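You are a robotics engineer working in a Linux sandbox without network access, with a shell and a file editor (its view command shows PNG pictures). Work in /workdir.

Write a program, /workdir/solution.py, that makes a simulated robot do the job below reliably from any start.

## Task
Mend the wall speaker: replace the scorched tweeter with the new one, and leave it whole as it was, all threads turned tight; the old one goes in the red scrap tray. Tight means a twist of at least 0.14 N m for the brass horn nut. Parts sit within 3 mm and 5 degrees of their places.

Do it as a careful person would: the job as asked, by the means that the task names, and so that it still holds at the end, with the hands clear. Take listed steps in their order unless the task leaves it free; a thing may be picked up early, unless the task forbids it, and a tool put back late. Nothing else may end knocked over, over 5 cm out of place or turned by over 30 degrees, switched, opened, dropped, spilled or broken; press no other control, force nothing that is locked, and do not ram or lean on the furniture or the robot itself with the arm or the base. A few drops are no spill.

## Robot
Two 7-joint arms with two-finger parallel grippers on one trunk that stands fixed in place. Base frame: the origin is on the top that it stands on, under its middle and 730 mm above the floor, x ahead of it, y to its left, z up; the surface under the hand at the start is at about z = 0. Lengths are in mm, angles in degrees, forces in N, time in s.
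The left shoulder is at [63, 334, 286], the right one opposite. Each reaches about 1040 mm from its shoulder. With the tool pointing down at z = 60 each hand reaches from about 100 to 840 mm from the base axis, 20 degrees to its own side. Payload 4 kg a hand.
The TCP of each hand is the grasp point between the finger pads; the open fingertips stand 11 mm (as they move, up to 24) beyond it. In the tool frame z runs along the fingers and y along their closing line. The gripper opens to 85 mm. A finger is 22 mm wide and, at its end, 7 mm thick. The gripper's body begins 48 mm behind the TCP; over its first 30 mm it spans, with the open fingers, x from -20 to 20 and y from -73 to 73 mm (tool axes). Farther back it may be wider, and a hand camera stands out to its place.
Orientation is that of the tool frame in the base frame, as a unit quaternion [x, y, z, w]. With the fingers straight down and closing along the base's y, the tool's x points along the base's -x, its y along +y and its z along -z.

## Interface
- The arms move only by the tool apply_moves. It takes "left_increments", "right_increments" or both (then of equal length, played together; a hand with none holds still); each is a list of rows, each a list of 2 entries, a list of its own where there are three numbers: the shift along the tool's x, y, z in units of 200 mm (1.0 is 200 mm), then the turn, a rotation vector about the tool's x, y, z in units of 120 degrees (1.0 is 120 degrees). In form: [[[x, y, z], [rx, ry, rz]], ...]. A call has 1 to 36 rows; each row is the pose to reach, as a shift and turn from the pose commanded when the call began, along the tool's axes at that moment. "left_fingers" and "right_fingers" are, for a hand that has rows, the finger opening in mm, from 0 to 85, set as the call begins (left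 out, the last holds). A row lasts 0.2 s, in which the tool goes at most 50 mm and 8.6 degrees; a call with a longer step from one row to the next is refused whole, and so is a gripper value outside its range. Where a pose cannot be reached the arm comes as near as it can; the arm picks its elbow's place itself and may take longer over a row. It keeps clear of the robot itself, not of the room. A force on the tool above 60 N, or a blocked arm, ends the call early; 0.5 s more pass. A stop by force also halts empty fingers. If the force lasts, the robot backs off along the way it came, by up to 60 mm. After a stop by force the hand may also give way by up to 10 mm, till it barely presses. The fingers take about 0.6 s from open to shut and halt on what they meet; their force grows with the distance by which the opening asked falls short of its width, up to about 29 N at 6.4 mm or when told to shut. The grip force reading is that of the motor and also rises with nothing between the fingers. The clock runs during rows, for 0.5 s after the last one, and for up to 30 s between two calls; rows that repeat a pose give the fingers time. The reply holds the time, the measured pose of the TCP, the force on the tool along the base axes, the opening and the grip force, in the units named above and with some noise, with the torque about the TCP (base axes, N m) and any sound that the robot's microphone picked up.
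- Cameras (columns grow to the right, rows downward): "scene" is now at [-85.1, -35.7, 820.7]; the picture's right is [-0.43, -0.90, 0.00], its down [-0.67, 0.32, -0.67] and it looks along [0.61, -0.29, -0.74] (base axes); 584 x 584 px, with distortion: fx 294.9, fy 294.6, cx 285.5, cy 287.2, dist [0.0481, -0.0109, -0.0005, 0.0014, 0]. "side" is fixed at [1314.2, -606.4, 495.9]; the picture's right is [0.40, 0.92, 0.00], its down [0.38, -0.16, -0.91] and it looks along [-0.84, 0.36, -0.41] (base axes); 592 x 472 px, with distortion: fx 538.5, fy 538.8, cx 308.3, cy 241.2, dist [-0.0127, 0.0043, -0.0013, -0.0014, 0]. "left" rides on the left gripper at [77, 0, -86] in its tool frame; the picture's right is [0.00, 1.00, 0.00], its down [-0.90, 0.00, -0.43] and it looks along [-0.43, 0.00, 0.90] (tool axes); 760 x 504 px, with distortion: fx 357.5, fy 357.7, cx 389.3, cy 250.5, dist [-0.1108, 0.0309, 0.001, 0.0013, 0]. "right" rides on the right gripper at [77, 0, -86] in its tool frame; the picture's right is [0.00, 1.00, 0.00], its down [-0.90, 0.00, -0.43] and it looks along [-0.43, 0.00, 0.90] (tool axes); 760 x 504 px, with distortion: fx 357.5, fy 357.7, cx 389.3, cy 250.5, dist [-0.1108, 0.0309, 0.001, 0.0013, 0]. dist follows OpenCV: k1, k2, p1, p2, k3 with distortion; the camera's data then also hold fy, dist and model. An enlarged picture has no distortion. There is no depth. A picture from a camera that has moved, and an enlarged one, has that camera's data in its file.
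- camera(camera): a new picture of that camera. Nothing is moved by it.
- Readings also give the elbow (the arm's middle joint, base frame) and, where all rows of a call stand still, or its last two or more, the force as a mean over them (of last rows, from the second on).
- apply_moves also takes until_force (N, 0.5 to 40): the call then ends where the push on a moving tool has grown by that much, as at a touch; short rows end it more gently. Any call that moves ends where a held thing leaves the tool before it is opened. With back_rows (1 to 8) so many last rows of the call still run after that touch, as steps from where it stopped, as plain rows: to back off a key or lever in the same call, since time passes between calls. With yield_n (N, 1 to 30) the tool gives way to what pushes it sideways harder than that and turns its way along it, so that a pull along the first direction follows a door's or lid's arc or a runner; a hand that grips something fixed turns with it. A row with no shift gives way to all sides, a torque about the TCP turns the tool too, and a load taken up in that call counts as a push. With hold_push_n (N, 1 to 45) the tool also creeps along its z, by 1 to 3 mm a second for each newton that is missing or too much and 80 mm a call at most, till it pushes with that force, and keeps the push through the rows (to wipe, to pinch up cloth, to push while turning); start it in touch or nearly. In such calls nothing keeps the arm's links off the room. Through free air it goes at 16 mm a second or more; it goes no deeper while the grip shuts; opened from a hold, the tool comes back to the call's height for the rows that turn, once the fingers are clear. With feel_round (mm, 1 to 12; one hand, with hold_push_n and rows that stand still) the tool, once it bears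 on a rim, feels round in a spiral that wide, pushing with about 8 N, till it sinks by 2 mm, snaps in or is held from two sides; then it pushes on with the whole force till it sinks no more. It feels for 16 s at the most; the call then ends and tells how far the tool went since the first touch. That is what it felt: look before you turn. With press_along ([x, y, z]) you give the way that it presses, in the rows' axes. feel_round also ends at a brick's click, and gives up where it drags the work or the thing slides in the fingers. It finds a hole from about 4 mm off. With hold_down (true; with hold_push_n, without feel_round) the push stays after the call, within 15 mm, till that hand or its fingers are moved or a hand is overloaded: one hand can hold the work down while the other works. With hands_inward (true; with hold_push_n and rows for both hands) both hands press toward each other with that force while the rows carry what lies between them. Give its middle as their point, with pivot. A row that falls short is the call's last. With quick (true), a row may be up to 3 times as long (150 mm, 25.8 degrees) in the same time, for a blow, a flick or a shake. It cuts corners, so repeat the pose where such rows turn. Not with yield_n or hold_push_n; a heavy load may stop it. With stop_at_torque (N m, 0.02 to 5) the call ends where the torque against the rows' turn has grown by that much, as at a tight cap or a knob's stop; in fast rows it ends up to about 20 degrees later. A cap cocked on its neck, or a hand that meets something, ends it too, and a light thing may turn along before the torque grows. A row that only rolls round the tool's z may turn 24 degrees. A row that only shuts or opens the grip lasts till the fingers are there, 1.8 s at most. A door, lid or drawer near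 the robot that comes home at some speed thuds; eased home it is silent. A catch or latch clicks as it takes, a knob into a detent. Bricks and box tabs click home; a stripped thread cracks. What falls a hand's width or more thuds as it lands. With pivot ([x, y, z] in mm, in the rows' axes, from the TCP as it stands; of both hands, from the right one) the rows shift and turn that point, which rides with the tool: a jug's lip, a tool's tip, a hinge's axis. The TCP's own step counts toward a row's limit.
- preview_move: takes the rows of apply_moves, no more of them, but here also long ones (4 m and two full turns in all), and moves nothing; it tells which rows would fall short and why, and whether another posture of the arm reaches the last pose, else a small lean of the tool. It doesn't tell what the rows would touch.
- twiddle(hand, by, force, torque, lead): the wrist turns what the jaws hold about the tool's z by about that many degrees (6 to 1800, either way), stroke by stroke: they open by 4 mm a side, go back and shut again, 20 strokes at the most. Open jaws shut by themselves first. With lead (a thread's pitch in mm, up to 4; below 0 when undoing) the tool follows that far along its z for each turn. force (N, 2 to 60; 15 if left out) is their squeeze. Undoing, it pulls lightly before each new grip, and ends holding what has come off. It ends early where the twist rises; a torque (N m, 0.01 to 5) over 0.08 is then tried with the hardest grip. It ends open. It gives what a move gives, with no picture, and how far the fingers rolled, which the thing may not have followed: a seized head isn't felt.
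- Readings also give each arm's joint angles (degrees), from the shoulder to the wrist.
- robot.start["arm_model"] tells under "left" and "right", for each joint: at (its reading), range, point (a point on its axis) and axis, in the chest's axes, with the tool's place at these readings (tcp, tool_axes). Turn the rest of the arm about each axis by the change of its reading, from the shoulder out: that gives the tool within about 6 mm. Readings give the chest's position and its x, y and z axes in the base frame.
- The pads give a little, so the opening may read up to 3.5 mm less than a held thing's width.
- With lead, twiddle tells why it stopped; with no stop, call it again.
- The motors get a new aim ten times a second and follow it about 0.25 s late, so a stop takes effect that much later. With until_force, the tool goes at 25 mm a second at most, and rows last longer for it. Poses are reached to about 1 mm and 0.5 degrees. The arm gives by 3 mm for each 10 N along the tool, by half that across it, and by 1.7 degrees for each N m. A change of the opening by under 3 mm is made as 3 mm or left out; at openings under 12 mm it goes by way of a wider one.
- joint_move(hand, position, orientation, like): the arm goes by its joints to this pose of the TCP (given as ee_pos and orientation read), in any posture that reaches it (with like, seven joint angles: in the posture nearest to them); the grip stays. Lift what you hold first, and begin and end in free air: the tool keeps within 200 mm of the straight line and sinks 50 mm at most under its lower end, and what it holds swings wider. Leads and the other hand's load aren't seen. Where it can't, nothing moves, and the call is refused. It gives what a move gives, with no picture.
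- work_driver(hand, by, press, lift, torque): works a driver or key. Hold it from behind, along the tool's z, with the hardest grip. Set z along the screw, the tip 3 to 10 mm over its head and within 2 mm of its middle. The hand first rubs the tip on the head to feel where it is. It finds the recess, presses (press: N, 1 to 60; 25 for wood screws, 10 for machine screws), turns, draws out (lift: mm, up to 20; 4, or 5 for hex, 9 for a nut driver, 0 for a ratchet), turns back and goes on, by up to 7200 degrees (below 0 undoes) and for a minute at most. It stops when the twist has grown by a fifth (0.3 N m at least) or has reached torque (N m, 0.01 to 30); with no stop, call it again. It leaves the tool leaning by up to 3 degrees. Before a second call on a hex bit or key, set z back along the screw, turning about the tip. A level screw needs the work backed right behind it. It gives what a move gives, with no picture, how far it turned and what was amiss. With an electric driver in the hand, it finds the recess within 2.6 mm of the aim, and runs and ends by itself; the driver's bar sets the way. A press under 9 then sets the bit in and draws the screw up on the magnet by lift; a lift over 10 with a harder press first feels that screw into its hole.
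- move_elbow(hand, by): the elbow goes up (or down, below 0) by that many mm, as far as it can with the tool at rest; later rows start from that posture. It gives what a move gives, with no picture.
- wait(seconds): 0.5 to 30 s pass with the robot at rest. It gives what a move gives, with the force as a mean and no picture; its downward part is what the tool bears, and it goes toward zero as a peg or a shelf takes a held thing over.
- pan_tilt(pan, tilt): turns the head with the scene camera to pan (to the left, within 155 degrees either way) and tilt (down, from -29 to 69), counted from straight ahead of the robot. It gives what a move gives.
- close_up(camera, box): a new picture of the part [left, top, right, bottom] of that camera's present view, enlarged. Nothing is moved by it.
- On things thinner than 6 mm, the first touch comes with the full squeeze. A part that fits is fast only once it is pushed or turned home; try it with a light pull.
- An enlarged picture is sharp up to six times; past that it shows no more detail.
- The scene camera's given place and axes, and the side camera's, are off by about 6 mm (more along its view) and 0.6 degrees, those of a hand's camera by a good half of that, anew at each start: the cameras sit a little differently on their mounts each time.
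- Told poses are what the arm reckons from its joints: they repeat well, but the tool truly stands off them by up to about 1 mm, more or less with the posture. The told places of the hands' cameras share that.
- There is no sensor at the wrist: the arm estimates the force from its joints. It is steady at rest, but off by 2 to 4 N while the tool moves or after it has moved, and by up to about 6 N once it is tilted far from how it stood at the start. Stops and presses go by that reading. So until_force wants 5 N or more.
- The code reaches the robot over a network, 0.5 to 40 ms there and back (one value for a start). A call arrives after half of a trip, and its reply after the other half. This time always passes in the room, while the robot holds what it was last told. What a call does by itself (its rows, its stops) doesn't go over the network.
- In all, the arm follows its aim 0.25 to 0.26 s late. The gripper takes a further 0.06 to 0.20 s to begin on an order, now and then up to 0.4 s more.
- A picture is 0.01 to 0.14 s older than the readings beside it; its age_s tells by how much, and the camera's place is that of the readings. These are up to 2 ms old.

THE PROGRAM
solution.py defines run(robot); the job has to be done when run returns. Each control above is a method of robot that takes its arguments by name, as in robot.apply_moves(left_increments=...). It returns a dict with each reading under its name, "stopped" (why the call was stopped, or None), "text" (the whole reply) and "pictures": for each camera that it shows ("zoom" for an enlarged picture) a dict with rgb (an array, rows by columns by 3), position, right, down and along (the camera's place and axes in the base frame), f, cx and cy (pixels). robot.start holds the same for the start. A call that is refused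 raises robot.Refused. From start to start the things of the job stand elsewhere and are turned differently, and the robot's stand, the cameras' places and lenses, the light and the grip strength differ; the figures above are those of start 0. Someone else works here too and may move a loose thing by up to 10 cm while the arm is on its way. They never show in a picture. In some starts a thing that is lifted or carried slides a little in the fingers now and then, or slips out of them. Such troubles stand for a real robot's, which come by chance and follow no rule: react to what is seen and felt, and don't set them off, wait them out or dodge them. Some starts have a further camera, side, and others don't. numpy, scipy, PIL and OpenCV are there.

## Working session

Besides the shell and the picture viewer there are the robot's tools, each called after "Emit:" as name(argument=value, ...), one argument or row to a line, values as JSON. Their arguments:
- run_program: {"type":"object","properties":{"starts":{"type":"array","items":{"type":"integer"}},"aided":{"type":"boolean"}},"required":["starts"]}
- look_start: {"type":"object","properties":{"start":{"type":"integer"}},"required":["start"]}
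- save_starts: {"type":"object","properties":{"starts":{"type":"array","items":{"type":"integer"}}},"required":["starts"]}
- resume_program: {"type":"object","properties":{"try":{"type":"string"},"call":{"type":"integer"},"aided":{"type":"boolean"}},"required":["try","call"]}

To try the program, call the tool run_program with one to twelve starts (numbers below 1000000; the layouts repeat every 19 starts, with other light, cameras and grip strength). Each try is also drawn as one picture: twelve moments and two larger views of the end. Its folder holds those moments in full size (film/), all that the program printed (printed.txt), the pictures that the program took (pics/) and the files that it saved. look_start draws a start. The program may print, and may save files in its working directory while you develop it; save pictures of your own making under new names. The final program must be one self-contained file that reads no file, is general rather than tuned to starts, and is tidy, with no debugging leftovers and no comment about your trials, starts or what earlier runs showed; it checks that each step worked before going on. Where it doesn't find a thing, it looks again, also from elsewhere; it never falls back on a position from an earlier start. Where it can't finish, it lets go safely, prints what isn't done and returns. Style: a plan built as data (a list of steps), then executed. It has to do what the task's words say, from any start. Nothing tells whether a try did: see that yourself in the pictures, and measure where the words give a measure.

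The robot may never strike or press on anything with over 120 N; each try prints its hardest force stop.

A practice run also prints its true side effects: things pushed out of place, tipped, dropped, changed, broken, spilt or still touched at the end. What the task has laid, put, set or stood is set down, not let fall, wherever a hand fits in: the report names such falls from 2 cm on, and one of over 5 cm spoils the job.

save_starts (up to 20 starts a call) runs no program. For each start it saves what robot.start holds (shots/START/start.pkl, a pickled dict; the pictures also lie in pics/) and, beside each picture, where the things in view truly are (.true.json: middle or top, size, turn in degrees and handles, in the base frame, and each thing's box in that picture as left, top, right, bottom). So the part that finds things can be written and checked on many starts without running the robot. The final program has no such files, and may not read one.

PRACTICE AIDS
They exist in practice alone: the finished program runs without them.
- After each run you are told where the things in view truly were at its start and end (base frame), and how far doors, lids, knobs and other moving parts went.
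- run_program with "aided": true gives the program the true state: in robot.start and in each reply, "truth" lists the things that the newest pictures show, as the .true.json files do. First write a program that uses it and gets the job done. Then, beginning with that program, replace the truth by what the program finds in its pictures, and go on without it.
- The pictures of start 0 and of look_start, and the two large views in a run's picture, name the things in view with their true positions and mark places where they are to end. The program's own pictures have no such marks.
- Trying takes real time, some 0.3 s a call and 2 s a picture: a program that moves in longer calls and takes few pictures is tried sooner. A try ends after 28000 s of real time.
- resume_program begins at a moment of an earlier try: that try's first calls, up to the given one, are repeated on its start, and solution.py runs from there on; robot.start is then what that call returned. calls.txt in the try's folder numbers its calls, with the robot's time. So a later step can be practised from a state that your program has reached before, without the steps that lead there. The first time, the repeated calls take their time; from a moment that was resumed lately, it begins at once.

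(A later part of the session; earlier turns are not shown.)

```bash
cd /workdir && cat src/a_model.py
```

```text
"""Replace the scorched tweeter of a wall speaker.

Every thing of the job is modelled as a few coloured blocks and drums. The models serve to find
the things in the pictures of the hand camera, to measure how a part sits in the fingers and to
keep the hand clear of its surroundings. Lengths are in mm, angles in degrees; a pose is a
4 x 4 matrix in the base frame.
"""
import math
from collections import namedtuple
from contextlib import suppress
from functools import lru_cache
from itertools import chain, product

import cv2
import numpy as np
from scipy import ndimage
from scipy.optimize import least_squares
from scipy.spatial.transform import Rotation


class Trouble(Exception):
    """A step went wrong, and may be tried again."""


# ---------------------------------------------------------------------------------------- poses

inv = np.linalg.inv
norm = np.linalg.norm
UP = np.array([0, 0, 1.0])


def pose(at=(0, 0, 0), turn=(0, 0, 0)):
    """The pose with this position and this rotation vector."""
    result = np.eye(4)
    result[:3, :3] = Rotation.from_rotvec(np.array(turn, float), degrees=True).as_matrix()
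    result[:3, 3] = at
    return result


def frame(at, axes):
    result = pose(at)
    result[:3, :3] = Rotation.from_matrix(axes).as_matrix()
    return result


def shift(x=0.0, y=0.0, z=0.0):
    return pose((x, y, z))


def spin(x=0.0, y=0.0, z=0.0):
    return pose(turn=(x, y, z))


def carried(by, points):
    return np.asarray(points, float) @ by[:3, :3].T + by[:3, 3]


def turn_of(matrix):
    return Rotation.from_matrix(matrix[:3, :3]).as_rotvec(degrees=True)


def heading(vector):
    return math.degrees(math.atan2(vector[1], vector[0]))


def wrapped(angle, period=360):
    return (angle + period / 2) % period - period / 2


def angle_between(a, b):
    return math.degrees(math.acos(np.clip(a @ b, -1, 1)))


def between(start, goal, share):
    """The pose that lies this share of the way from start to goal."""
    step = inv(start) @ goal
    return start @ pose(share * step[:3, 3], share * turn_of(step))


def aimed(point, yaw, tilt=0, back=0):
    """The tool pointing down at a point from `back` away, with its x along the heading `yaw`
    and its fingers tilted that way by `tilt`."""
    return shift(*point) @ spin(z=yaw) @ spin(x=180) @ spin(y=tilt) @ shift(z=-back)


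def unit(vectors):
    return vectors / np.maximum(norm(vectors, axis=-1, keepdims=True), 1e-9)


# --------------------------------------------------------------------------------------- shapes

MAT_LEVEL = 10.0
GREEN, WHITE, SILVER, GREY = (82, 104, 95), (200, 200, 200), (230, 235, 245), (100, 102, 108)
DARK, RED, BROWN, WOOD = (46, 46, 50), (170, 48, 46), (100, 58, 30), (195, 162, 120)
BRASS, YELLOW, CREAM = (180, 140, 42), (188, 162, 74), (215, 215, 205)
PALETTE = (GREEN, WHITE, SILVER, GREY, DARK, RED, BROWN, WOOD, BRASS, YELLOW, CREAM)
VAGUE = (np.nan,) * 3
NO_EDGES, TOP_EDGES, ALL_EDGES = range(3)
WALL_LINES = 36

Solid = namedtuple("Solid", "colour middle half round bore edges")


def block(colour, x, y, z, edges=ALL_EDGES):
    """A box; a single number for x or y means that far to either side."""
    spans = np.array([(-s, s) if np.isscalar(s) else sorted(s) for s in (x, y, z)], float)
    return Solid(colour, spans.mean(1), np.ptp(spans, axis=1) / 2, False, 0, edges)


def drum(colour, radius, z, at=(0, 0), bore=0, edges=ALL_EDGES):
    half = np.array([radius, radius, (z[1] - z[0]) / 2])
    return Solid(colour, np.array([*at, np.mean(z)]), half, True, bore, edges)


def outline(solid, spacing):
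    """Points along the edges of a solid, each followed by the direction of its edge and by the
    normal of the curved wall, for those that are an edge only when seen at a graze."""
    def along(axis):
        count = math.ceil(2 * solid.half[axis] / spacing)
        return (2 * np.arange(count) + 1) / count - 1

    def around(count):
        return [(math.cos(t), math.sin(t)) for t in np.linspace(0, 2 * np.pi, count, False)]

    rows = []
    levels = (1, -1) if solid.edges != TOP_EDGES else (1,)
    if solid.round:
        for radius in filter(None, (solid.half[0], solid.bore)):
            rows += [(radius * c, radius * s, k * solid.half[2], -s, c, 0, 0, 0, 0)
                     for c, s in around(max(14, int(6.3 * radius / spacing))) for k in levels]
        if solid.edges == ALL_EDGES:
            rows += [(*solid.half * (c, s, t), 0, 0, 1, c, s, 0)
                     for c, s in around(WALL_LINES) for t in along(2)]
    else:
        for axis in (0, 1, 2)[:1 + len(levels)]:
            for t, signs in product(along(axis), product((1.0, -1.0), repeat=2)):
                point = np.insert(signs, axis, t)
                if axis == 2 or point[2] in levels:
                    rows.append((*point * solid.half, *np.eye(3)[axis], 0, 0, 0))
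    return np.array(rows) + np.pad(solid.middle, (0, 6))


def sharp(edges):
    return edges[~edges[:, 6:].any(1), :3]


# A place to hold a part by: its frame, the width between the pads, how far the TCP stays back
# from it, how far below it the fingertips may go, and the headings and tilts of the tool.
Pinch = namedtuple("Pinch", "frame width back limit yaws tilts", defaults=[range(-180, 180, 5)])


def fingertip(opening):
    """How far the fingertips stand beyond the TCP."""
    return 24 - 13 * (opening / 85) ** 2


def rim_pinch(z, thickness, radius):
    """Across the faces of a disc, with the fingertips in as far as this radius."""
    return Pinch(shift(z=z) @ spin(x=90), thickness, radius + fingertip(thickness), 0, (0, 180), (-5, 0, 5))


class Shape:
    """Solids about an origin under their middle. `face` is the height of what shows from above,
    `period` the turn after which the shape looks the same (0 if it is round), `width` its size
    between the fingers, `grip` the height of the TCP and `tips` the least one of the fingertips
    in the usual pinch; `pinches` are further ones. The true edges may be off those of the model
    by `rough`, and `telltale` points on them are enough to know it by. `rests` are the poses in
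    which it can lie: upright, on either side and upside down."""

    def __init__(self, solids, face=0, period=0, width=0, grip=0, tips=1.5, pinches=(), spacing=3, rough=0.0):
        self.solids, self.face, self.period = solids, face, period
        self.width, self.grip, self.rough = width, grip, rough
        self.pinches = [Pinch(shift(z=face - 6), width, grip - face + 6, face - 6 - tips, (-90,)), *pinches]
        self.points = np.vstack([sharp(outline(s._replace(edges=ALL_EDGES), 8)) for s in solids])
        traced = [outline(s, spacing) for s in solids if s.edges != NO_EDGES]
        self.edges = np.vstack(traced) if traced else None
        self.telltale = min(45, 0.1 * sum(len(sharp(edges)) for edges in traced))
        self.radius = norm(self.points[:, :2], axis=1).max()
        self.middle = (self.points.min(0) + self.points.max(0)) / 2
        self.half = self.points.max(0) - self.middle
        bulk = max(solid.half.prod() for solid in solids)
        self.colours = {solid.colour for solid in solids if solid.half.prod() > bulk / 4} - {VAGUE}
        self.rests = [self.grounded(spin(y=roll) if period else spin(x=roll)) for roll in (0, 90, -90, 180)]

    def grounded(self, place):
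        """A pose shifted so that the shape touches the ground, with its middle over the origin."""
        return shift(*-carried(place, self.middle)[:2], -carried(place, self.points)[:, 2].min()) @ place

    def column(self, rest):
        """Points that fill the space through which the shape is lowered into this rest."""
        plan = carried(rest, self.points)[:, :2]
        radius = norm(plan, axis=1).max()
        spans = [np.linspace(-side, side, 2 + int(side / 7)) for side in abs(plan).max(0)]
        points = np.stack(np.meshgrid(*spans, np.arange(0, 91, 15)), axis=-1).reshape(-1, 3)
        points[:, :2] *= radius / np.maximum(norm(points[:, :2], axis=1), radius)[:, None]
        return points


def tweeter(flange, dome):
    return Shape([drum(VAGUE, 18, (0, 2), edges=NO_EDGES), drum(GREY, 19.5, (2, 16)), drum(flange, 25.8, (16, 28)),
                  drum(DARK, 14.7, (28, 32.5)), drum(dome, 12.5, (32.5, 33.5), edges=TOP_EDGES),
                  drum(dome, 10, (33.5, 35.5), edges=NO_EDGES), drum(dome, 6, (35.5, 38), edges=NO_EDGES)],
                 face=28, width=52, grip=38, tips=15, spacing=2, pinches=[rim_pinch(22, 12, 20.3)])


SIDES = (-1, 1)
WOOFER = (-120, 0)
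HOLE = drum(VAGUE, 22, (40, 61))
SPEAKER = Shape(
    [block(VAGUE, (-193, 57), 85, (0, 48), NO_EDGES), block(WHITE, (-193, 57), 85, (48, 60), TOP_EDGES),
     drum(DARK, 61.15, (60, 62.3), WOOFER, 56, TOP_EDGES), drum(DARK, 57, (59, 60), WOOFER, 0, NO_EDGES),
     drum(YELLOW, 45, (59, 59.5), WOOFER, 0, TOP_EDGES), drum(DARK, 14, (59, 60), WOOFER, 0, NO_EDGES)]
    + [drum(DARK, 3.7, (59, 60), (18 * i, 70.3 * j), 0, TOP_EDGES) for i in SIDES for j in SIDES]
    + [drum(VAGUE, 3, (60, 101), (0, 48 * j), 0, NO_EDGES) for j in SIDES],
    face=60, period=360, spacing=6)
TRAY_FLOOR = 4
TRAY = Shape(
    [block(RED, 57, 47, (3, TRAY_FLOOR), NO_EDGES)]
    + [block(RED, (56 * i, 59.5 * i), 43, (3, 31), TOP_EDGES) for i in SIDES]
    + [block(RED, 53, (46 * j, 49.5 * j), (3, 31), TOP_EDGES) for j in SIDES],
    face=25, period=180, spacing=5, rough=1)
GUARD = Shape(
    [block(DARK, 26.5, 75.7, (66.8, 72.8)), block(GREY, 21.4, 68, (72.7, 74.3), NO_EDGES),
     block(GREY, 16, 68, (72.7, 74.3), TOP_EDGES)]
    + [block(DARK, 24, (65.5 * j, 74.5 * j), (9, 66.8)) for j in SIDES]
    + [drum(DARK, 3, (0, 9), (18 * i, 70.3 * j), 0, NO_EDGES) for i in SIDES for j in SIDES],
    face=73, period=180, width=54, grip=75, rough=0.25,
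    pinches=[Pinch(shift(0, 70, 25), 9, 17, 23, (0, 180))])
PLATE = Shape(
    [block(DARK, 27, 58.8, (23, 28)), drum(DARK, 25.6, (28, 39)), drum(VAGUE, 14, (22.9, 39), edges=NO_EDGES)]
    + [block(DARK, 27, (37 * j, 58.8 * j), (0, 23), NO_EDGES) for j in SIDES]
    + [block(DARK, (26 * i, 27 * i), (37 * j, 58.8 * j), (0, 23)) for i in SIDES for j in SIDES],
    face=28, period=180, width=54, grip=38, spacing=2, rough=0.1,
    pinches=[Pinch(shift(z=34), 51, 15.5, 4.5, (0, 45, -45, -90)), Pinch(shift(0, 48, 8), 22, 16, 7, (0, 180))])
NUT = Shape(
    [drum(BRASS, 6.85, (0, 11.5)), drum(BRASS, 10.7, (11.5, 23)), drum(DARK, 3.2, (0, 23.4))],
    face=23, width=21.5, grip=36, spacing=1.2, rough=0.2,
    pinches=[Pinch(shift(z=11.5) @ spin(x=90), 23, 16, 9, (0, 180))])
RING = Shape([drum(RED, 25.8, (0, 11), bore=16)], face=11, width=52, grip=21, spacing=2,
             pinches=[rim_pinch(5.5, 11, 14)])

# `seat` is where a part's origin lies in the speaker's frame once it is fitted, `entry` how far
# above that it first meets its hole or stud, and `slant` how far the hand may lean to fit it.
Part = namedtuple("Part", "shape seat entry slant", defaults=[0])
PARTS = {
    "guard": Part(GUARD, (0, 0, 51), 9),
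    "first nut": Part(NUT, (0, -48, 88), 13),
    "second nut": Part(NUT, (0, 48, 88), 13),
    "horn plate": Part(PLATE, (0, 0, 60), 41),
    "spacer ring": Part(RING, (0, 0, 72), 10),
    "old tweeter": Part(tweeter(BROWN, DARK), (0, 0, 44), 16),
    "new tweeter": Part(tweeter(SILVER, CREAM), (0, 0, 44), 16, 43),
}


def lowest_tip(tool, opening):
    """The height of the lowest corner of the fingertips."""
    return carried(tool, (0, 0, fingertip(opening)))[2] - abs(tool[2, :2]) @ (11, opening / 2 + 7)


def raised(tool, opening, level):
    """The tool's pose, raised till the fingertips clear this level."""
    return shift(z=max(0, level - lowest_tip(tool, opening))) @ tool


def holding(pinch, yaw, tilt):
    """The tool's pose in the frame of the part that it pinches; tilted, it goes a little deeper."""
    back = min(pinch.back, max(pinch.back - abs(tilt) // 7, fingertip(pinch.width) - 7))
    return pinch.frame @ raised(aimed((0, 0, 0), yaw, tilt, back), pinch.width, -pinch.limit)


def handy(tool):
    """Whether the hand can work on the bench like this: fingers down, camera off the ground."""
    return -0.63 < tool[2, 0] and abs(tool[2, 1]) < 0.55 and tool[2, 2] < -0.49


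@lru_cache(maxsize=None)
def hand_shape(opening):
    """The gripper, its camera and the wrist in the tool frame."""
    gap, tip = opening / 2, fingertip(opening)
    boxes = [(38, 45, (-330, -88)), (20, 45, (-90, -60)), ((-56, -30), 20, (-130, -78)),
             ((38, 102), 20, (-130, -72)), ((35, 82), 50, (-170, -130))]
    for j in SIDES:
        boxes += [(11, (j * gap, j * (gap + 7)), (tip - 40, tip)),
                  (11, (j * gap, j * (gap + 14)), (tip - 40, tip - 10)),
                  (15, (j * gap, j * (gap + 30)), (-48, tip - 36)),
                  (20, (j * (gap + 8), j * (62 + gap / 4)), (-78, -40))]
    return Shape([block(VAGUE, *box, NO_EDGES) for box in boxes])


class Body:
    """A shape at a pose. Where that is not known, `last` tells where it was."""

    def __init__(self, shape, place=None):
        self.shape, self.pose, self.last = shape, place, None

    def lose(self):
        if self.pose is not None:
            self.last, self.pose = self.middle, None

    @property
    def upright(self):
        return angle_between(self.pose[:3, 2], UP) < 5

    @property
    def points(self):
        return carried(self.pose, self.shape.points)

    @property
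    def middle(self):
        return carried(self.pose, self.shape.middle)

    def is_at(self, place, distance, angle):
        """Whether the body lies within this distance and this angle of a pose."""
        error = inv(place) @ self.pose
        return (norm(carried(error, self.shape.middle) - self.shape.middle) < distance
                and angle_between(error[:3, 2], UP) < angle
                and (not self.shape.period or abs(wrapped(heading(error[:3, 0]), self.shape.period)) < angle))

    def distance(self, points):
        """From each point to the surface, or roughly so if that is far; below zero inside."""
        local = carried(inv(self.pose), points)
        nearest = norm(np.maximum(abs(local - self.shape.middle) - self.shape.half, 0), axis=1)
        close = nearest < 30
        if close.any():
            nearest[close] = np.min([gap_to(solid, local[close]) for solid in self.shape.solids], axis=0)
        return nearest


def gap_to(solid, points):
    beyond = abs(points - solid.middle) - solid.half
    if solid.round:
        beyond = np.column_stack([norm((points - solid.middle)[:, :2], axis=1) - solid.half[0], beyond[:, 2]])
    return norm(np.maximum(beyond, 0), axis=1) + np.minimum(beyond.max(1), 0)


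def through_circle(start, rays, radius):
    """Where rays enter and leave an upright cylinder about the origin."""
    a = (rays[:, :2] ** 2).sum(1)
    b = rays[:, :2] @ start[:2]
    square = b * b - a * (start[:2] @ start[:2] - radius ** 2)
    root = np.sqrt(np.maximum(square, 0))
    return np.where(square > 0, (-b - root) / a, np.inf), (-b + root) / a


def cast(eye, targets, bodies):
    """How far the rays from the eye through the targets go, the colour that they meet and how
    well it is lit. Of two solids with much the same surface the later one shows."""
    depth, light = np.full(len(targets), np.inf), np.ones(len(targets))
    colour = np.tile(np.array(GREEN, float), (len(targets), 1))
    for body in bodies:
        rays = unit(targets - eye) @ body.pose[:3, :3] + 1e-9
        for solid in body.shape.solids:
            start = carried(inv(body.pose), eye) - solid.middle
            near = (-np.sign(rays) * solid.half - start) / rays
            far = (np.sign(rays) * solid.half - start) / rays
            enter, leave = near.max(1), far.min(1)
            normal = -np.sign(rays) * (near == enter[:, None])
            if solid.round:
                wall, out = through_circle(start, rays, solid.half[0])
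                enter, leave = np.maximum(wall, near[:, 2]), np.minimum(out, far[:, 2])
                outward = np.ones(len(rays))
                if solid.bore:
                    into, across = through_circle(start, rays, solid.bore)
                    hollow = (into <= enter) & (enter <= across)
                    enter, outward = np.where(hollow, across, enter), np.where(hollow, -1, 1)
                radial = unit((start + np.minimum(enter, 1e6)[:, None] * rays) * (1, 1, 0))
                normal = np.where((enter > near[:, 2])[:, None], radial * outward[:, None],
                                  -np.sign(rays) * (0, 0, 1))
            hit = (0 < enter) & (enter < leave) & (enter < depth + 0.9)
            depth[hit], colour[hit] = enter[hit], solid.colour
            light[hit] = 0.6 + 0.4 * np.maximum(normal[hit] @ body.pose[2, :3], 0)
    return depth, colour, light
```

```bash
cd /workdir && cat src/d_job.py | head -420
```

```text
# ------------------------------------------------------------------------------------------ job

THREAD_PITCH = 1.0
THREAD_LENGTH = 6.5
TWIST = 0.25
# Room under a carried part, in case it slides in the fingers.
SLACK = 10
# Where to aim beside the measured place when a part does not go in at once.
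OFFSETS = [(0, 0), (0, 0)] + [(r * math.cos(a), r * math.sin(a))
                              for r, a0 in ((1.2, 0), (2.2, np.pi / 4))
                              for a in a0 + np.pi / 2 * np.array([1, 3, 0, 2])]
# Places in the speaker's frame from which the hand camera covers the bench.
OUTLOOKS = [(x, y, 0) for y in (-70, 60) for x in (180, -50, -260)]

# `hold` is the tool's pose in the part's frame, `opening` that of the fingers as they come.
Grasp = namedtuple("Grasp", "pinch hold opening")


def fits_round(shape, grasp):
    """Whether the hand stays clear of the shape till its pads meet it."""
    hands = (hand_shape(opening).points for opening in (grasp.opening, grasp.pinch.width + 4))
    return all(Body(shape, np.eye(4)).distance(carried(grasp.hold, hand)).min() > 0.5 for hand in hands)


class Clues:
    """What a pair of pictures tells about a lost part."""

    def __init__(self, job, name, shots):
        job.review(shots)
        self.job, self.name, self.shots, self.shape = job, name, shots, PARTS[name].shape
        self.others = job.backdrop(job.parts[name])
        self.charts = [oddness(shot, self.shape, self.others) for shot in shots]

    def sightings(self, around, reach, border):
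        """Fits to the odd things about a place: first to those within this border round the mat."""
        ground = self.job.mat.open_ground(around, reach)
        near = self.job.mat.inside(ground) > -border
        for points in (ground[near], ground[~near]):
            yield from sightings(self.shots, self.charts, self.shape, self.others, points)

    def standing_out(self, found):
        return np.mean([read(carried(found.pose, self.shape.points)) for read in self.charts])

    def possible(self, found, leeway):
        """Whether the part would rest on something there, and not fill the place of another thing."""
        job, mat, points = self.job, self.job.mat, carried(found.pose, self.shape.points)
        known = [part for part in job.parts.values() if part in self.others]
        if (any((part.distance(points) < 2.5).mean() > 0.75 for part in known)
                or (mat.read(mat.to_strange, points) < 0).mean() > 0.5):
            return False
        above = points[:, 2] - MAT_LEVEL * (mat.inside(points) > 0)
        sunk = (above < -leeway) & (abs(mat.inside(points)) > 10)
        return not sunk.any() and min(above.min(), job.gaps(points).min()) < 8 + leeway

    def phantom(self, found):
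        """Whether it is sunk into something, away from its seat, and does not stand out."""
        job, body = self.job, Body(self.shape, found.pose)
        in_hole = gap_to(HOLE, carried(inv(job.speaker.pose), body.points)) < 0
        return (job.gaps(body.points[~in_hole]).min(initial=0) < -2.5 and self.standing_out(found) < 0.35
                and not body.is_at(job.seat(self.name), 9, 15))

    def likeliest(self, fits, leeway):
        """The best fit at each distinct place, best first."""
        chosen = []
        for found in sorted(fits, key=lambda found: -found.seen * found.support * (0.5 + self.standing_out(found))):
            near = any(Body(self.shape, found.pose).is_at(other.pose, self.shape.width, 181) for other in chosen)
            if found.support > 0.35 and not near and self.possible(found, leeway):
                chosen.append(found)
        return chosen

    def leads(self, place):
        """What may be the part: the clear sightings first, then the doubtful ones."""
        seated = [fit(self.shots, Body(self.shape, self.job.seat(self.name) @ shift(z=height)), self.others, ANY_WAY)
                  for height in (0, PARTS[self.name].entry)]
        doubtful = []
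        for fits in chain([seated], self.sightings(place, 260, 0)):
            for found in self.likeliest(fits, 10):
                if sure(found, self.shape) and (fits is seated or self.standing_out(found) > 0.15):
                    yield found
                elif fits is not seated:
                    doubtful.append(found)
        yield from self.likeliest(doubtful, 10)[:3]

    def confirm(self, lead):
        """The part's fit where a lead points, if it is truly there. One that is deep in shadow
        will do if it stands out and bears out a clear sighting."""
        glimpse = Body(self.shape, lead.pose)
        fits = next(self.sightings(glimpse.middle, self.shape.radius + 20, np.inf), [])
        for found in self.likeliest([*fits, fit(self.shots, glimpse, self.others, ANY_WAY)], 4):
            borne_out = lead.support > 0.6 and glimpse.is_at(found.pose, 5, 10) and self.standing_out(found) > 0.35
            if (sure(found, self.shape) or borne_out) and not self.phantom(found):
                return found
        return None


class Job:
    """What is known of the bench, and the steps of the repair."""

    def __init__(self, robot, middle):
        self.middle = middle
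        hands = ("right", "left") if middle[1] < 0 else ("left", "right")
        self.arm, self.idle_arm = (Arm(robot, hand) for hand in hands)
        self.speaker, self.tray, self.mat = Body(SPEAKER), Body(TRAY), None
        self.parts = {name: Body(part.shape) for name, part in PARTS.items()}
        self.fitted = set(PARTS) - {"new tweeter"}
        self.held = self.pinch = self.grip = self.grip_as_seen = self.offsets = None

    # What is where

    @property
    def yaw(self):
        """The tool's heading at the speaker: across it, the way that suits the wrist."""
        bearing = self.arm.bearing(self.speaker.pose[:3, 3])
        return bearing + wrapped(heading(self.speaker.pose[:3, 1]) - bearing, 180)

    def seat(self, name):
        return pose(carried(self.speaker.pose, PARTS[name].seat), (0, 0, self.yaw + 90))

    def over_seat(self, name, within):
        """Whether a part is in its seat or on its way in, this near to the seat's axis."""
        error = (self.parts[name].pose - self.seat(name))[:3, 3]
        return norm(error[:2]) < within and -5 < error[2] < PARTS[name].entry + within

    def move_speaker(self, place):
        self.speaker.pose = place
        for name in self.fitted:
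            self.parts[name].pose = self.seat(name)

    def bodies(self, *without):
        """All that has a known place, but for these bodies."""
        if self.held:
            self.parts[self.held].pose = self.arm.pose @ self.grip
        return [body for body in (self.speaker, self.tray, *self.parts.values())
                if body.pose is not None and body not in without]

    def backdrop(self, body):
        return self.bodies(body) + (self.mat.clutter if self.mat else [])

    def gaps(self, points, *without):
        """How far each point stays from all that stands on the bench but these bodies."""
        things = self.bodies(*without) + [self.mat] * bool(self.mat)
        return np.min([np.full(len(points), np.inf)] + [thing.distance(points) for thing in things], axis=0)

    def room_for_hand(self, tool, opening, body):
        """How clear the hand stays as it comes to a body at this pose or leaves it."""
        way = [tool @ shift(z=-back) for back in (0, 25, 50, 110)] + [shift(z=40) @ tool]
        if not all(map(self.arm.reaches, way)):
            return -np.inf
        hand = hand_shape(opening).points
        room = self.gaps(carried(tool, hand), body).min()
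        if room > 0:
            room = min(room, self.gaps(np.vstack([carried(step, hand) for step in way[1:]]), body).min())
        return room

    def room_to_close(self, tool, grasp, body):
        """Whether the shutting fingers meet nothing but this body."""
        openings = range(round(grasp.pinch.width), grasp.opening, 6)
        return all(self.gaps(carried(tool, hand_shape(opening).points), body).min() > 0 for opening in openings)

    # Moving about

    def travel(self, goal, opening=None):
        """Go up, across and down to a pose, no higher than hand and load need to stay clear.
        Wide turns and those that would swing the elbow out are made by the joints, higher up."""
        arm, load = self.arm, self.parts.get(self.held)
        points, overhang = hand_shape(max(arm.opening, opening or 0)).points, 0
        if load:
            cargo = carried(self.grip, load.shape.points)
            overhang = round(norm(cargo, axis=1).max())
            points = np.vstack([points, cargo, cargo - SLACK * arm.aim[2, :3]])

        def clear(start, end):
            count = 3 + int(norm((end - start)[:3, 3]) / 12 + norm(turn_of(inv(start) @ end)) / 8)
            clouds = (carried(between(start, end, share), points) for share in np.linspace(0, 1, count))
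            return all(cloud[:, 2].min() > MAT_LEVEL and self.gaps(cloud, load).min() > 10 for cloud in clouds)

        turn = norm(turn_of(inv(arm.aim) @ goal))
        askew = abs(arm.sway(goal) - arm.sway(arm.aim)) > 38
        by_joints = askew or (turn > 100 if load else turn > 70 or abs(arm.read("joint angles")[2]) > 35)
        for level in range(210 + overhang if by_joints else 0 if load else 120, 420, 10):
            start, end = arm.lifted(arm.aim, level), arm.lifted(goal, level)
            if clear(start, end):
                break
        stride = 20 if load else 35
        if start[2, 3] > arm.aim[2, 3]:
            arm.go(start, stride=stride, rest=1)
        if by_joints:
            arm.swing(end)
        elif end[2, 3] > goal[2, 3]:
            arm.go(end, stride=stride, rest=1)
        arm.go(goal, stride=stride, rest=2, opening=opening)

    def look_down_on(self, point, back, at=None):
        """A picture of a place from this far, with the tool as upright as the reach allows."""
        bearing = self.arm.bearing(point)
        yaw = bearing if self.speaker.pose is None else self.yaw
        hand, load = hand_shape(85).points, self.parts.get(self.held)
        for more, tilt in product((0, 60, 120), (0, *range(5, 61, 5), -15, -30)):
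            view = aimed(point, bearing if tilt else yaw, tilt, back + more)
            if self.arm.reaches(view) and self.gaps(carried(view, hand), load).min() > 20:
                with suppress(self.arm.robot.Refused):
                    self.travel(view, None if load else 85)
                break
        return self.arm.look(at)

    def look_from_both_sides(self, point, back, at=None):
        aside = 70 * spin(z=self.yaw)[:3, 1]
        return [self.look_down_on(point + side * aside, back, at) for side in SIDES]

    # Seeing things

    def see_speaker(self, shot):
        """Measure the speaker anew; tells how far it was from where it was thought to be."""
        before = self.speaker.pose
        found = fit([shot], self.speaker, self.bodies(self.speaker), ON_MAT)
        if not sure(found, SPEAKER) or found.support < 0.75:
            found = self.find_speaker(shot)
            if not found:
                raise Trouble("the speaker is not in sight")
            found = fit([shot], Body(SPEAKER, shift(z=MAT_LEVEL - found.pose[2, 3]) @ found.pose),
                        [], ON_MAT)
        self.move_speaker(found.pose)
        return norm((found.pose - before)[:3, 3])

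    def find_speaker(self, shot):
        fits = []
        for guess in candidates(shot, SPEAKER, MAT_LEVEL, []):
            stack = [Body(PARTS[name].shape, guess @ shift(*PARTS[name].seat)) for name in self.fitted]
            fits.append(fit([shot], Body(SPEAKER, guess), stack, (30, 30, 15, 0, 0, 15)))
        return best_of(found for found in fits if sure(found, SPEAKER) and found.support > 0.8)

    def see_again(self, body, shot):
        """Measure a loose body anew, and tell how far it is seen to have moved. If it is gone from
        its place, look for it standing elsewhere in the picture, and failing that forget its place."""
        before, others = body.middle, self.bodies(body)
        if find_edges(shot, body, others, 1).telling.sum() < 1.5 * body.shape.telltale:
            return 0
        found = fit([shot], body, others, ON_MAT)
        if sure(found, body.shape):
            body.pose = found.pose
            return norm(body.middle - before)
        if not body.upright and oddness(shot, body.shape, self.backdrop(body))(body.points).mean() > 0.3:
            return 0
        body.lose()
        self.find_standing(body, [shot])
        return np.inf

    def find_standing(self, body, shots):
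        """Look for a body upright on the mat, in one picture after another."""
        others = self.bodies(body)
        for shot in shots:
            fits = [fit([shot], Body(body.shape, guess), others, ON_MAT)
                    for guess in candidates(shot, body.shape, MAT_LEVEL, others)]
            found = best_of(found for found in fits if sure(found, body.shape))
            if found:
                body.pose = found.pose
                return True
        return False

    def look_about_for(self, body, name):
        views = (self.look_down_on(place, 320) for place in carried(self.speaker.pose, OUTLOOKS))
        if not self.find_standing(body, views):
            raise Trouble(f"the {name} is not to be seen")

    def review(self, shots):
        """Measure anew the loose things that show in these pictures; they may have been moved."""
        for body in self.bodies(self.speaker, *map(self.parts.get, self.fitted)):
            views, others = [shot for shot in shots if shot.shows_whole(body)], self.backdrop(body)
            if not views:
                continue
            found = fit(views, body, others, ON_MAT, (4, 2, 2))
            if found.support < 0.75:
                guesses = candidates(views[0], body.shape, MAT_LEVEL, others) if body.upright else []
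                moved = best_of(fit(views, Body(body.shape, guess), others, ON_MAT)
                                for guess in (body.pose, *guesses))
                found = moved if moved.support > found.support + 0.15 else found
            if sure(found, body.shape):
                body.pose = found.pose

    def search(self, name):
        """Find a part that may lie anywhere and any way up, beginning where it last was."""
        body = self.parts[name]
        for place in (body.last * (1, 1, 0), *carried(self.speaker.pose, OUTLOOKS)):
            for lead in Clues(self, name, self.look_from_both_sides(place, 250)).leads(place):
                glimpse = Body(body.shape, lead.pose)
                close = self.look_from_both_sides(glimpse.middle, 110 + body.shape.radius, glimpse.points)
                found = Clues(self, name, close).confirm(lead)
                if found:
                    return self.settle_at(name, found.pose, close)
        raise Trouble(f"the {name} is not to be seen")

    def settle_at(self, name, place, shots):
        """Note where a part was found, exactly so if that is its seat or upright on the mat."""
        body = self.parts[name]
        body.pose = place @ RING.rests[3] if body.shape is RING and place[2, 2] < 0 else place
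        if body.is_at(self.seat(name), 2.5, 4):
            self.fitted.add(name)
            body.pose = self.seat(name)
        elif body.upright and abs(body.pose[2, 3] - MAT_LEVEL) < 3:
            body.pose = pose((*body.middle[:2], MAT_LEVEL), (0, 0, heading(body.pose[:3, 0])))
            body.pose = fit(shots, body, self.backdrop(body), ON_MAT).pose

    def fit_in_fingers(self, shot, grip):
        """The held part's pose in the tool frame, or None; it may have slid and swung. Seen face
        on, a small swing cannot be measured and is taken to be none."""
        body = self.parts[self.held]
        others, pivot, fits = self.backdrop(body), shift(z=10), []
        for swing, slide in product((0, 12, -12, 30, -30), (0, 7, 14)):
            guess = Body(body.shape, shift(z=-slide) @ shot.tool @ pivot @ spin(y=swing) @ inv(pivot) @ grip)
            found = fit([shot], guess, others, IN_FINGERS, (14, 9, 5, 3, 2, 2), shot.tool)
            if sure(found, body.shape) and guess.is_at(found.pose, 12, 15):
                fits.append(found)
                if found.support > 0.8 or swing == slide == 0 and guess.is_at(found.pose, 1, 4):
                    break
        if not fits:
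            return None
        seen = inv(shot.tool) @ best_of(fits).pose
        face_on = angle_between(grip[:3, 2], unit((shot.mount - grip)[:3, 3])) < 22
        if face_on and angle_between(seen[:3, 2], grip[:3, 2]) < 12:
            return shift(*(seen - grip)[:3] @ (0, 0, body.shape.face, 1)) @ grip
        return seen

    def offsets_in_fingers(self, shot):
        body = self.parts[self.held]
        return edge_offsets(shot, Body(body.shape, shot.tool @ self.grip_as_seen), self.backdrop(body))

    def check_grip(self):
        """See whether the held part has slid in the fingers, and allow for it. False if it has,
        and cannot be made out."""
        shot = self.arm.look(carried(self.arm.pose @ self.grip, self.parts[self.held].shape.points))
        unmoved = abs(self.offsets_in_fingers(shot) - self.offsets) < 0.7
        if unmoved.sum() <= 0.3 * np.isfinite(self.offsets).sum():
            seen = self.fit_in_fingers(shot, self.grip_as_seen)
            if seen is None:
                return False
            self.grip, self.grip_as_seen = self.grip @ inv(self.grip_as_seen) @ seen, seen
            self.offsets = self.offsets_in_fingers(shot)
        return True

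    # Taking and putting

    def plain_grasp(self, body):
        """The upright tool round a standing body, as near its heading at the speaker as may be."""
        turn = wrapped(heading(body.pose[:3, 0]) - 90 - self.yaw, 180) if body.shape.period else 0
        return aimed(carried(body.pose, (0, 0, body.shape.grip)), self.yaw + turn)

    def ways_to_grasp(self, body, liked):
        """The ways to take a loose body, cheapest first: the cost, the body's pose among its like
        ones, and the grasp. Cheap ones let the body be put down upright, or at least on its side
        (scrap any way up), with the tool little tilted and near the heading `liked`."""
        shape, level = body.shape, body.points[:, 2].min() + 1.5
        tolls = (0, 0, 0, 0) if shape is PARTS["old tweeter"].shape else (0, 25, 25, 50)
        start = 0
        if not shape.period:
            axis = body.pose[:3, 2]
            across = np.cross(axis, UP) if abs(axis[2]) < 0.97 else spin(z=liked)[:3, 1]
            start = heading(across @ body.pose[:3, :3])
        poses = [body.pose @ spin(z=start + turn) for turn in range(0, 360, shape.period or 15)]
        ways = []
        for pinch in shape.pinches:
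            for hold in (holding(pinch, yaw, tilt) for tilt in pinch.tilts for yaw in pinch.yaws):
                puts = [toll + 0.12 * angle_between(-(rest @ hold)[:3, 2], UP)
                        for toll, rest in zip(tolls, shape.rests) if handy(rest @ hold)]
                for place, aside in product(poses if puts else (), (0, 6, -6, 9, -9)):
                    if handy(place @ hold):
                        tool = raised(place @ hold @ shift(x=aside), pinch.width, level)
                        cost = (min(puts) + 0.1 * angle_between(-tool[:3, 2], UP) + 10 * abs(tool[2, 1])
                                + 0.03 * abs(wrapped(heading(tool[:3, 0]) - liked))
                                + 6 * (pinch is not shape.pinches[0]) + abs(aside))
                        ways += [(cost + 0.2 * (24 - spare), place,
                                  Grasp(pinch, inv(place) @ tool, round(pinch.width + spare)))
                                 for spare in (24, 12, 7)]
        return sorted(ways, key=lambda way: way[0])

    def best_grasp(self, name):
        """The grasp with the most room for its cost."""
        body = self.parts[name]
        shape = body.shape
        if name in self.fitted:
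            return Grasp(shape.pinches[0], holding(shape.pinches[0], -90, 0), round(shape.width + 15))
        best, most = None, -np.inf
        for cost, place, grasp in self.ways_to_grasp(body, self.yaw):
            if 14 - cost < most:
                break
            tool = place @ grasp.hold
            room = min(14, self.room_for_hand(tool, grasp.opening, body))
            if (room > 0.5 and room - cost > most and fits_round(body.shape, grasp)
                    and self.room_to_close(tool, grasp, body)):
                best, most = (place, grasp), room - cost
        if best is None:
            raise Trouble(f"the hand cannot get at the {name}")
        body.pose = best[0]
        return best[1]

    def approach(self, name):
        """Bring the open fingers round a part, looking on the way. Returns the grasp, or None if
        the part has moved."""
        arm, body = self.arm, self.parts[name]

        def moved():
            return self.see_speaker(arm.look()) if name in self.fitted else self.see_again(body, arm.look())

        def tool(back):
            return body.pose @ grasp.hold @ shift(z=-back)

        if body.pose is None:
            self.search(name)
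        grasp = self.best_grasp(name)
        self.travel(tool(100), grasp.opening)
        if moved() > 12:
            return None
        arm.go(tool(32), rest=2)
        if moved() <= 3:
            arm.centre(tool(30))
            if not arm.feel_to(tool(0), 6) and moved() <= 2:
                return grasp
        arm.go(arm.aim @ shift(z=-40), stride=10)
        return None

    def close_on(self, name, pinch):
```

```bash
cd /workdir && sed -n 420,840p src/d_job.py
```

```text
    def close_on(self, name, pinch):
        """Shut the fingers on a part that still rests, and measure how it sits in them."""
        arm, body = self.arm, self.parts[name]
        arm.fingers(0)
        if not -5 < arm.read("opening") - pinch.width < 1.5:
            raise Trouble(f"the fingers have missed the {name}")
        arm.load = arm.read("opening")
        grip = inv(arm.pose) @ body.pose
        self.held, self.pinch, self.grip = name, pinch, shift(y=-(grip @ pinch.frame)[1, 3]) @ grip
        self.fitted.discard(name)
        others = self.backdrop(body)
        shot = arm.look(body.points)
        found = fit([shot], body, others, (3, 3, 0, 0, 0, 1), (8, 5, 3, 2, 2))
        if sure(found, body.shape):
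            self.grip = inv(shot.tool) @ found.pose
        seen = self.fit_in_fingers(shot, self.grip)
        agrees = seen is not None and Body(body.shape, seen).is_at(self.grip, 5, 8)
        self.grip_as_seen = seen if agrees else self.grip
        self.offsets = self.offsets_in_fingers(shot)

    def take(self, name):
        if self.held == name:
            return
        arm, body = self.arm, self.parts[name]
        grasp = next(filter(None, (self.approach(name) for _ in range(4))), None)
        if grasp is None:
            raise Trouble(f"the hand does not get round the {name}")
        lift = PARTS[name].entry + 8 if self.over_seat(name, 30) else 12
        threaded = body.shape is NUT and body.upright and self.over_seat(name, 3)
        if threaded:
            self.unscrew(name)
            body.pose = pose(arm.pose[:3, 3] - NUT.grip * UP, (0, 0, heading(arm.pose[:3, 0]) + 90))
        self.close_on(name, grasp.pinch)
        if arm.feel_to(shift(z=lift) @ arm.aim, 25):
            raise Trouble(f"the {name} does not come away")
        if threaded:
            arm.go(aimed(arm.aim[:3, 3], self.yaw))

    def unscrew(self, name):
        for _ in range(8):
            if "come off" in (self.arm.twiddle(-740, -THREAD_PITCH) or "") or self.pulls_off(name):
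                return
        raise Trouble(f"the {name} does not come off")

    def pulls_off(self, name):
        """Undo a nut a little more and pull on it, if it has risen to the end of its thread."""
        arm = self.arm
        start = aimed(arm.pose[:3, 3], self.yaw)
        if start[2, 3] < self.seat(name)[2, 3] + NUT.grip + THREAD_LENGTH / 3:
            return False
        arm.go(start, rest=2)
        arm.fingers(0)
        arm.go(shift(z=0.5) @ start @ spin(z=-50))
        if not arm.feel_to(shift(z=7) @ arm.aim, 8):
            return True
        arm.fingers(NUT.width + 10)
        arm.go(start, rest=2)
        return False

    def free_spot(self, name):
        """A pose on the mat for the held part, as near to upright as the grip allows; if it will
        not stand yet, one from which it is well turned further. Where the hand has no room to
        tilt all the way, the part is set on its edge a little short of its rest."""
        body = self.parts[name]
        for rest, short in product(body.shape.rests, (0, 12)):
            poised = body.shape.grounded(rest @ inv(self.grip) @ spin(y=-short) @ self.grip)
            tool = poised @ inv(self.grip)
            if not handy(tool) or lowest_tip(tool, self.pinch.width) < -4 or short and tool[2, 0] < 0.4:
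                continue
            sequels = [next((place @ grasp.hold, grasp.opening)
                            for _, place, grasp in self.ways_to_grasp(Body(body.shape, rest), yaw)
                            if fits_round(body.shape, grasp))
                       for yaw in heading(tool[:3, 0]) + np.array([45, 225])]
            for wanted, gently in ((sequels, True), (sequels, False), ([], False)):
                spot = self.spot_for(body, rest, poised, wanted, gently)
                if spot is not None:
                    return spot
        raise Trouble(f"there is no room for the {name}")

    def spot_for(self, body, rest, poised, sequels, gently):
        """Where to put the held body in this rest: a big one far out and a small one close by,
        well inside the mat, with room for the hand now and when it comes again, and out of the
        hand's way to the other parts. `gently` rules out wide turns and leaning to the side."""
        shape, upright = body.shape, rest is body.shape.rests[0]
        column, now = shape.column(rest), poised @ inv(self.grip)
        hands = [Body(hand_shape(round(other.shape.width + 14)), self.plain_grasp(other))
                 for other in self.bodies(body, self.speaker, self.tray)]

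        def rooms(base):
            space = carried(base, column)
            yield self.mat.inside(space).min()
            yield self.gaps(space, body).min()
            yield min(hand.distance(carried(base @ rest, shape.points)).min() for hand in hands)
            if upright and sequels:
                yield self.room_for_hand(self.plain_grasp(Body(shape, base)), round(shape.width + 14), body)
            yield self.room_for_hand(base @ now, round(self.pinch.width + 14), body)
            if sequels and not upright:
                yield max(self.room_for_hand(base @ tool, opening, body) for tool, opening in sequels)

        usual = upright and shape.period and self.pinch is shape.pinches[0] and self.lean() < 20
        turns = [turn for turn in ((0,) if usual else sorted(range(-180, 180, 30), key=abs))
                 if not gently or norm(turn_of(inv(self.arm.pose) @ spin(z=self.yaw + 90 + turn) @ now)) < 95]
        places = level_grid(self.speaker.pose[:3, 3], 400, 7 if upright else 20, MAT_LEVEL).reshape(-1, 3)
        places = places[norm((places - self.arm.shoulder)[:, :2], axis=1) < self.arm.reach]
        places = places[self.mat.inside(places) > (40 if upright else 60)]
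        places = places[self.gaps(places, body) > min(shape.width / 2 + 10, 29)]
        places = places[np.argsort(norm(places - body.pose[:3, 3], axis=1))]
        places, enough = (places[::-1], 8) if shape.radius > 50 else (places, 14)
        best, most = None, 2
        for place in places:
            for turn in turns:
                base, room, passed = pose(place, (0, 0, self.yaw + 90 + turn)), enough, 0
                if gently and abs(self.arm.sway(base @ now)) > 20:
                    continue
                for passed, gap in enumerate(rooms(base)):
                    room = min(room, gap)
                    if room <= most:
                        break
                else:
                    best, most = base @ poised, room
                if most == enough:
                    return best
                if upright and not shape.period and passed < 4:
                    break
        return best

    def let_go(self):
        """Open the fingers if they press on something, and draw the hand back."""
        arm = self.arm
        self.bodies()
        self.held, arm.load = None, 0
        if arm.read("gripper_force") > 3:
            arm.fingers(arm.opening + 14)
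        arm.go(arm.aim @ shift(z=-30), stride=8)
        arm.go(arm.aim @ shift(z=-45), rest=2)

    def put(self, spot):
        """Set the held part down at a pose, and look how it has come to lie."""
        arm, name = self.arm, self.held
        body = self.parts[name]
        self.travel(shift(z=SLACK + 12) @ spot @ inv(self.grip))
        if self.check_grip():
            arm.go(shift(z=SLACK + 5) @ spot @ inv(self.grip), stride=10)
        if not arm.feel_to(shift(z=-15) @ spot @ inv(self.grip)):
            raise Trouble(f"the {name} meets nothing to rest on")
        self.let_go()
        body.pose = spot
        if not body.upright or self.see_again(body, arm.look()) > 15:
            body.lose()
            self.search(name)

    def insert(self, name, depth_left):
        """Lower the held part into its seat, till it is at most this far above it."""
        arm, entry = self.arm, PARTS[name].entry

        def tool(height, offset):
            return self.seat(name) @ shift(*offset, height) @ inv(self.grip)

        def gap():
            return (arm.pose @ self.grip - self.seat(name))[2, 3]

        self.travel(tool(entry + SLACK + 12, (0, 0)))
        for offset in OFFSETS:
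            self.see_speaker(arm.look())
            if not self.check_grip() or not self.goes_in(name, 12):
                raise Trouble(f"the {name} has turned in the fingers")
            arm.centre(tool(entry + 5, offset))
            arm.feel_to(tool(-4, offset))
            if gap() > depth_left + 3:
                self.check_grip()
            if gap() < depth_left + 3:
                return
            arm.go(shift(z=entry + 8 - gap()) @ arm.aim, stride=5, rest=2)
        raise Trouble(f"the {name} does not go in")

    def lean(self):
        """How far the held part is from upright when the tool is."""
        return angle_between(self.grip[:3, 2], -UP)

    def goes_in(self, name, leeway):
        """Whether the hand can bring the held part into its seat: upright, give or take
        `leeway`, or at a slant that the part allows and that leaves the hand room."""
        part, tool = PARTS[name], self.seat(name) @ shift(z=3) @ inv(self.grip)
        if self.pinch is not part.shape.pinches[0]:
            return False
        if self.lean() < leeway:
            return abs((self.grip @ self.pinch.frame)[0, 3]) < leeway / 2
        return (self.lean() < part.slant
                and self.room_for_hand(tool, round(self.pinch.width + 14), self.parts[name]) > 0)

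    def check_seated(self, name):
        """Look from above whether a part sits in its seat; if in doubt, look from both sides."""
        body = self.parts[name]
        self.fitted.add(name)
        self.travel(aimed(self.seat(name)[:3, 3], self.yaw, 0, body.shape.grip + 25 + body.shape.width))
        shot = self.arm.look()
        self.see_speaker(shot)
        found = fit([shot], body, self.bodies(body), (3, 0.3, 10, 10, 10, 5), axes=body.pose)
        if not sure(found, body.shape) or not body.is_at(found.pose, 2.5, 5):
            self.forget(name)
            self.search(name)
            if name not in self.fitted:
                raise Trouble(f"the {name} does not sit right")

    def forget(self, name):
        self.fitted.discard(name)
        self.parts[name].lose()

    # The steps

    def clear_the_way(self):
        """Raise the working hand, gently at first, and put the idle one off to its own side."""
        arm, idle = self.arm, self.idle_arm
        arm.move(shift(z=45) @ arm.aim, stride=4, yield_n=3)
        arm.move(shift(z=max(0, 410 - arm.pose[2, 3])) @ arm.pose)
        aside = idle.shoulder + (370, 0, 80)
        idle.move(frame(aside, idle.aim[:3, :3]), until_force=15)

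    def survey(self):
        """Find the speaker, learn from it how the camera sits, and chart what stands about."""
        arm = self.arm
        for body in self.bodies():
            body.lose()
        outward = pose(self.middle, (0, 0, arm.bearing(self.middle)))
        for x, y in ((100, 0), (220, 0), (100, 170), (100, -170), (-80, 0)):
            first = self.look_down_on(carried(outward, (x, y, 0)), 380)
            found = self.find_speaker(first)
            if found:
                break
        else:
            raise Trouble("the speaker is not to be seen")
        self.move_speaker(shift(z=MAT_LEVEL - found.pose[2, 3]) @ found.pose)
        corners = carried(found.pose, [(x, y, 60) for x in (-183, -55, 47) for y in (-72, 72)])
        pixels = first.pixels(corners)
        columns, rows = pixels[first.shows(pixels)].round().astype(int).T
        arm.balance = first.balance * balance_for(first.rgb[rows, columns])

        shots = []
        for x, back, turn in ((-20, 280, 0), (20, 200, 65), (-50, 200, -90), (0, 200, -180), (-20, 200, 0)):
            sense = math.copysign(1, wrapped(self.yaw - arm.bearing(found.pose[:3, 3])))
            self.travel(aimed(carried(self.speaker.pose, (x, 0, 0)), self.yaw + sense * turn, 0, back))
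            shots.append(arm.look())
        found = fit(shots, self.speaker, self.bodies(self.speaker), ON_MAT, (20, 14, 8, 5, 3, 2, 2),
                    mount_freedom=(10, 10, 10, 2, 2, 2))
        if found.support < 0.85:
            raise Trouble("the views of the speaker do not agree")
        arm.mount = first.mount = found.mount
        self.move_speaker(found.pose)

        for body, name in ((self.tray, "scrap tray"), (self.parts["new tweeter"], "new tweeter")):
            if not self.find_standing(body, [*shots, first]):
                self.look_about_for(body, name)
        shots.append(self.look_down_on(self.tray.middle, 220))
        self.find_standing(self.tray, shots[-1:])
        self.mat = Mat([*shots, first], found.pose[:3, 3], self.bodies())

    def lay_aside(self, name):
        self.take(name)
        self.put(self.free_spot(name))

    def stand_up(self, name):
        """Stand a part on a free spot; one that has fallen over takes several moves."""
        for _ in range(5):
            self.lay_aside(name)
            if self.parts[name].upright:
                return
        raise Trouble(f"the {name} does not come to stand")

    def take_to_fit(self, name):
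        """Take a part, and take it anew if it cannot be fitted as it sits in the fingers."""
        self.take(name)
        if not self.goes_in(name, 8):
            self.stand_up(name)
            self.take(name)

    def in_tray(self, name):
        body = self.parts[name]
        if body.pose is None or self.tray.pose is None:
            return False
        local = carried(inv(self.tray.pose), body.points)
        return (abs(local[:, :2]) < TRAY.half[:2]).all() and local[:, 2].min() < TRAY_FLOOR + 4

    def scrap(self, name):
        """Lay a part in the middle of the tray, whichever way up keeps the hand most upright."""
        def spot():
            rest = min(self.parts[name].shape.rests, key=lambda rest: (rest @ inv(self.grip))[2, 2])
            turn = self.yaw - heading((rest @ inv(self.grip))[:3, 0])
            return pose(carried(self.tray.pose, (0, 0, TRAY_FLOOR)), (0, 0, turn)) @ rest

        try:
            self.take(name)
        except Trouble:
            if self.held or not self.in_tray(name):
                raise
            return
        for _ in range(4):
            if self.tray.pose is None:
                self.look_about_for(self.tray, "scrap tray")
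            self.travel(shift(z=90) @ spot() @ inv(self.grip))
            if self.see_again(self.tray, self.arm.look()) < 4:
                self.put(spot())
                break
        if self.held or not self.in_tray(name):
            raise Trouble(f"the {name} is not in the scrap tray")

    def fit_part(self, name):
        """Seat a part; slanted fingers meet the speaker just before it is home."""
        self.take_to_fit(name)
        self.insert(name, 4 if self.lean() > 8 else 0)
        if name != "guard":
            self.arm.press(7)
        elif not any("snap" in self.arm.press(depth) for depth in (13, 17, 21, 25)):
            raise Trouble("the guard does not snap home")
        self.let_go()
        self.check_seated(name)

    def screw_on(self, name):
        arm = self.arm
        self.take_to_fit(name)
        self.insert(name, THREAD_LENGTH)
        self.held, arm.load = None, 0
        self.fitted.add(name)
        for _ in range(8):
            stopped = arm.twiddle(720, THREAD_PITCH, torque=TWIST) or ""
            if "torque asked for" in stopped and abs(arm.reply["fingers rolled"]) < 30:
                break
            height = max(arm.pose[2, 3] - self.seat(name)[2, 3] - 1.5, NUT.grip)
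            arm.go(aimed(carried(self.seat(name), (0, 0, height)), heading(arm.pose[:3, 0])), rest=2)
        else:
            raise Trouble(f"the {name} does not get tight")
        arm.go(arm.aim @ shift(z=-30), stride=8)
        self.check_seated(name)

    def withdraw(self):
        self.travel(aimed(self.speaker.pose[:3, 3], self.yaw, 0, 280), 85)

    # When a step has gone wrong

    def still_holds(self):
        self.arm.load = 0
        self.arm.call("wait", seconds=1)
        self.bodies()
        return self.held and self.arm.opening > 4

    def recover(self, name=None):
        """Empty the hand, so that a step can begin again, and take nothing about its part for
        granted."""
        if self.still_holds() and not self.over_seat(self.held, 4):
            self.arm.load = self.arm.opening
            self.put(self.free_spot(self.held))
        elif name:
            self.let_go()
            self.forget(name)
            self.see_speaker(self.look_down_on(self.speaker.pose[:3, 3], 280))

    def give_up(self):
        """Set down what the hand holds, right where it is, and take the hand away."""
        if self.still_holds():
            self.arm.feel_to(shift(z=-self.arm.aim[2, 3]) @ self.arm.aim)
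        self.let_go()
        self.arm.move(shift(z=max(0, 280 - self.arm.aim[2, 3])) @ self.arm.aim)


PLAN = [
    (Job.clear_the_way,),
    (Job.survey,),
    (Job.lay_aside, "guard"),
    (Job.lay_aside, "first nut"),
    (Job.lay_aside, "second nut"),
    (Job.lay_aside, "horn plate"),
    (Job.lay_aside, "spacer ring"),
    (Job.scrap, "old tweeter"),
    (Job.fit_part, "new tweeter"),
    (Job.fit_part, "spacer ring"),
    (Job.fit_part, "horn plate"),
    (Job.screw_on, "first nut"),
    (Job.screw_on, "second nut"),
    (Job.fit_part, "guard"),
    (Job.withdraw,),
]
ATTEMPTS = 5


def describe(step):
    return " ".join([step[0].__name__.replace("_", " "), *step[1:]])


def carry_out(job, step, robot):
    """Try a step till it has worked; tells whether it has."""
    action, *names = step
    for attempt in range(ATTEMPTS):
        try:
            if attempt:
                job.recover(*names)
            action(job, *names)
            return True
        except (Trouble, robot.Refused) as trouble:
            print(f"{describe(step)}: {trouble}")
    return False


def run(robot):
    middle = find_mat(robot)
    if middle is None:
        print("Not done: the work mat is not to be seen")
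        return
    job = Job(robot, middle)
    for index, step in enumerate(PLAN):
        if not carry_out(job, step, robot):
            print("Not done:", "; ".join(map(describe, PLAN[index:])))
            with suppress(Trouble, robot.Refused):
                job.give_up()
            return
    print("The speaker is mended.")
```

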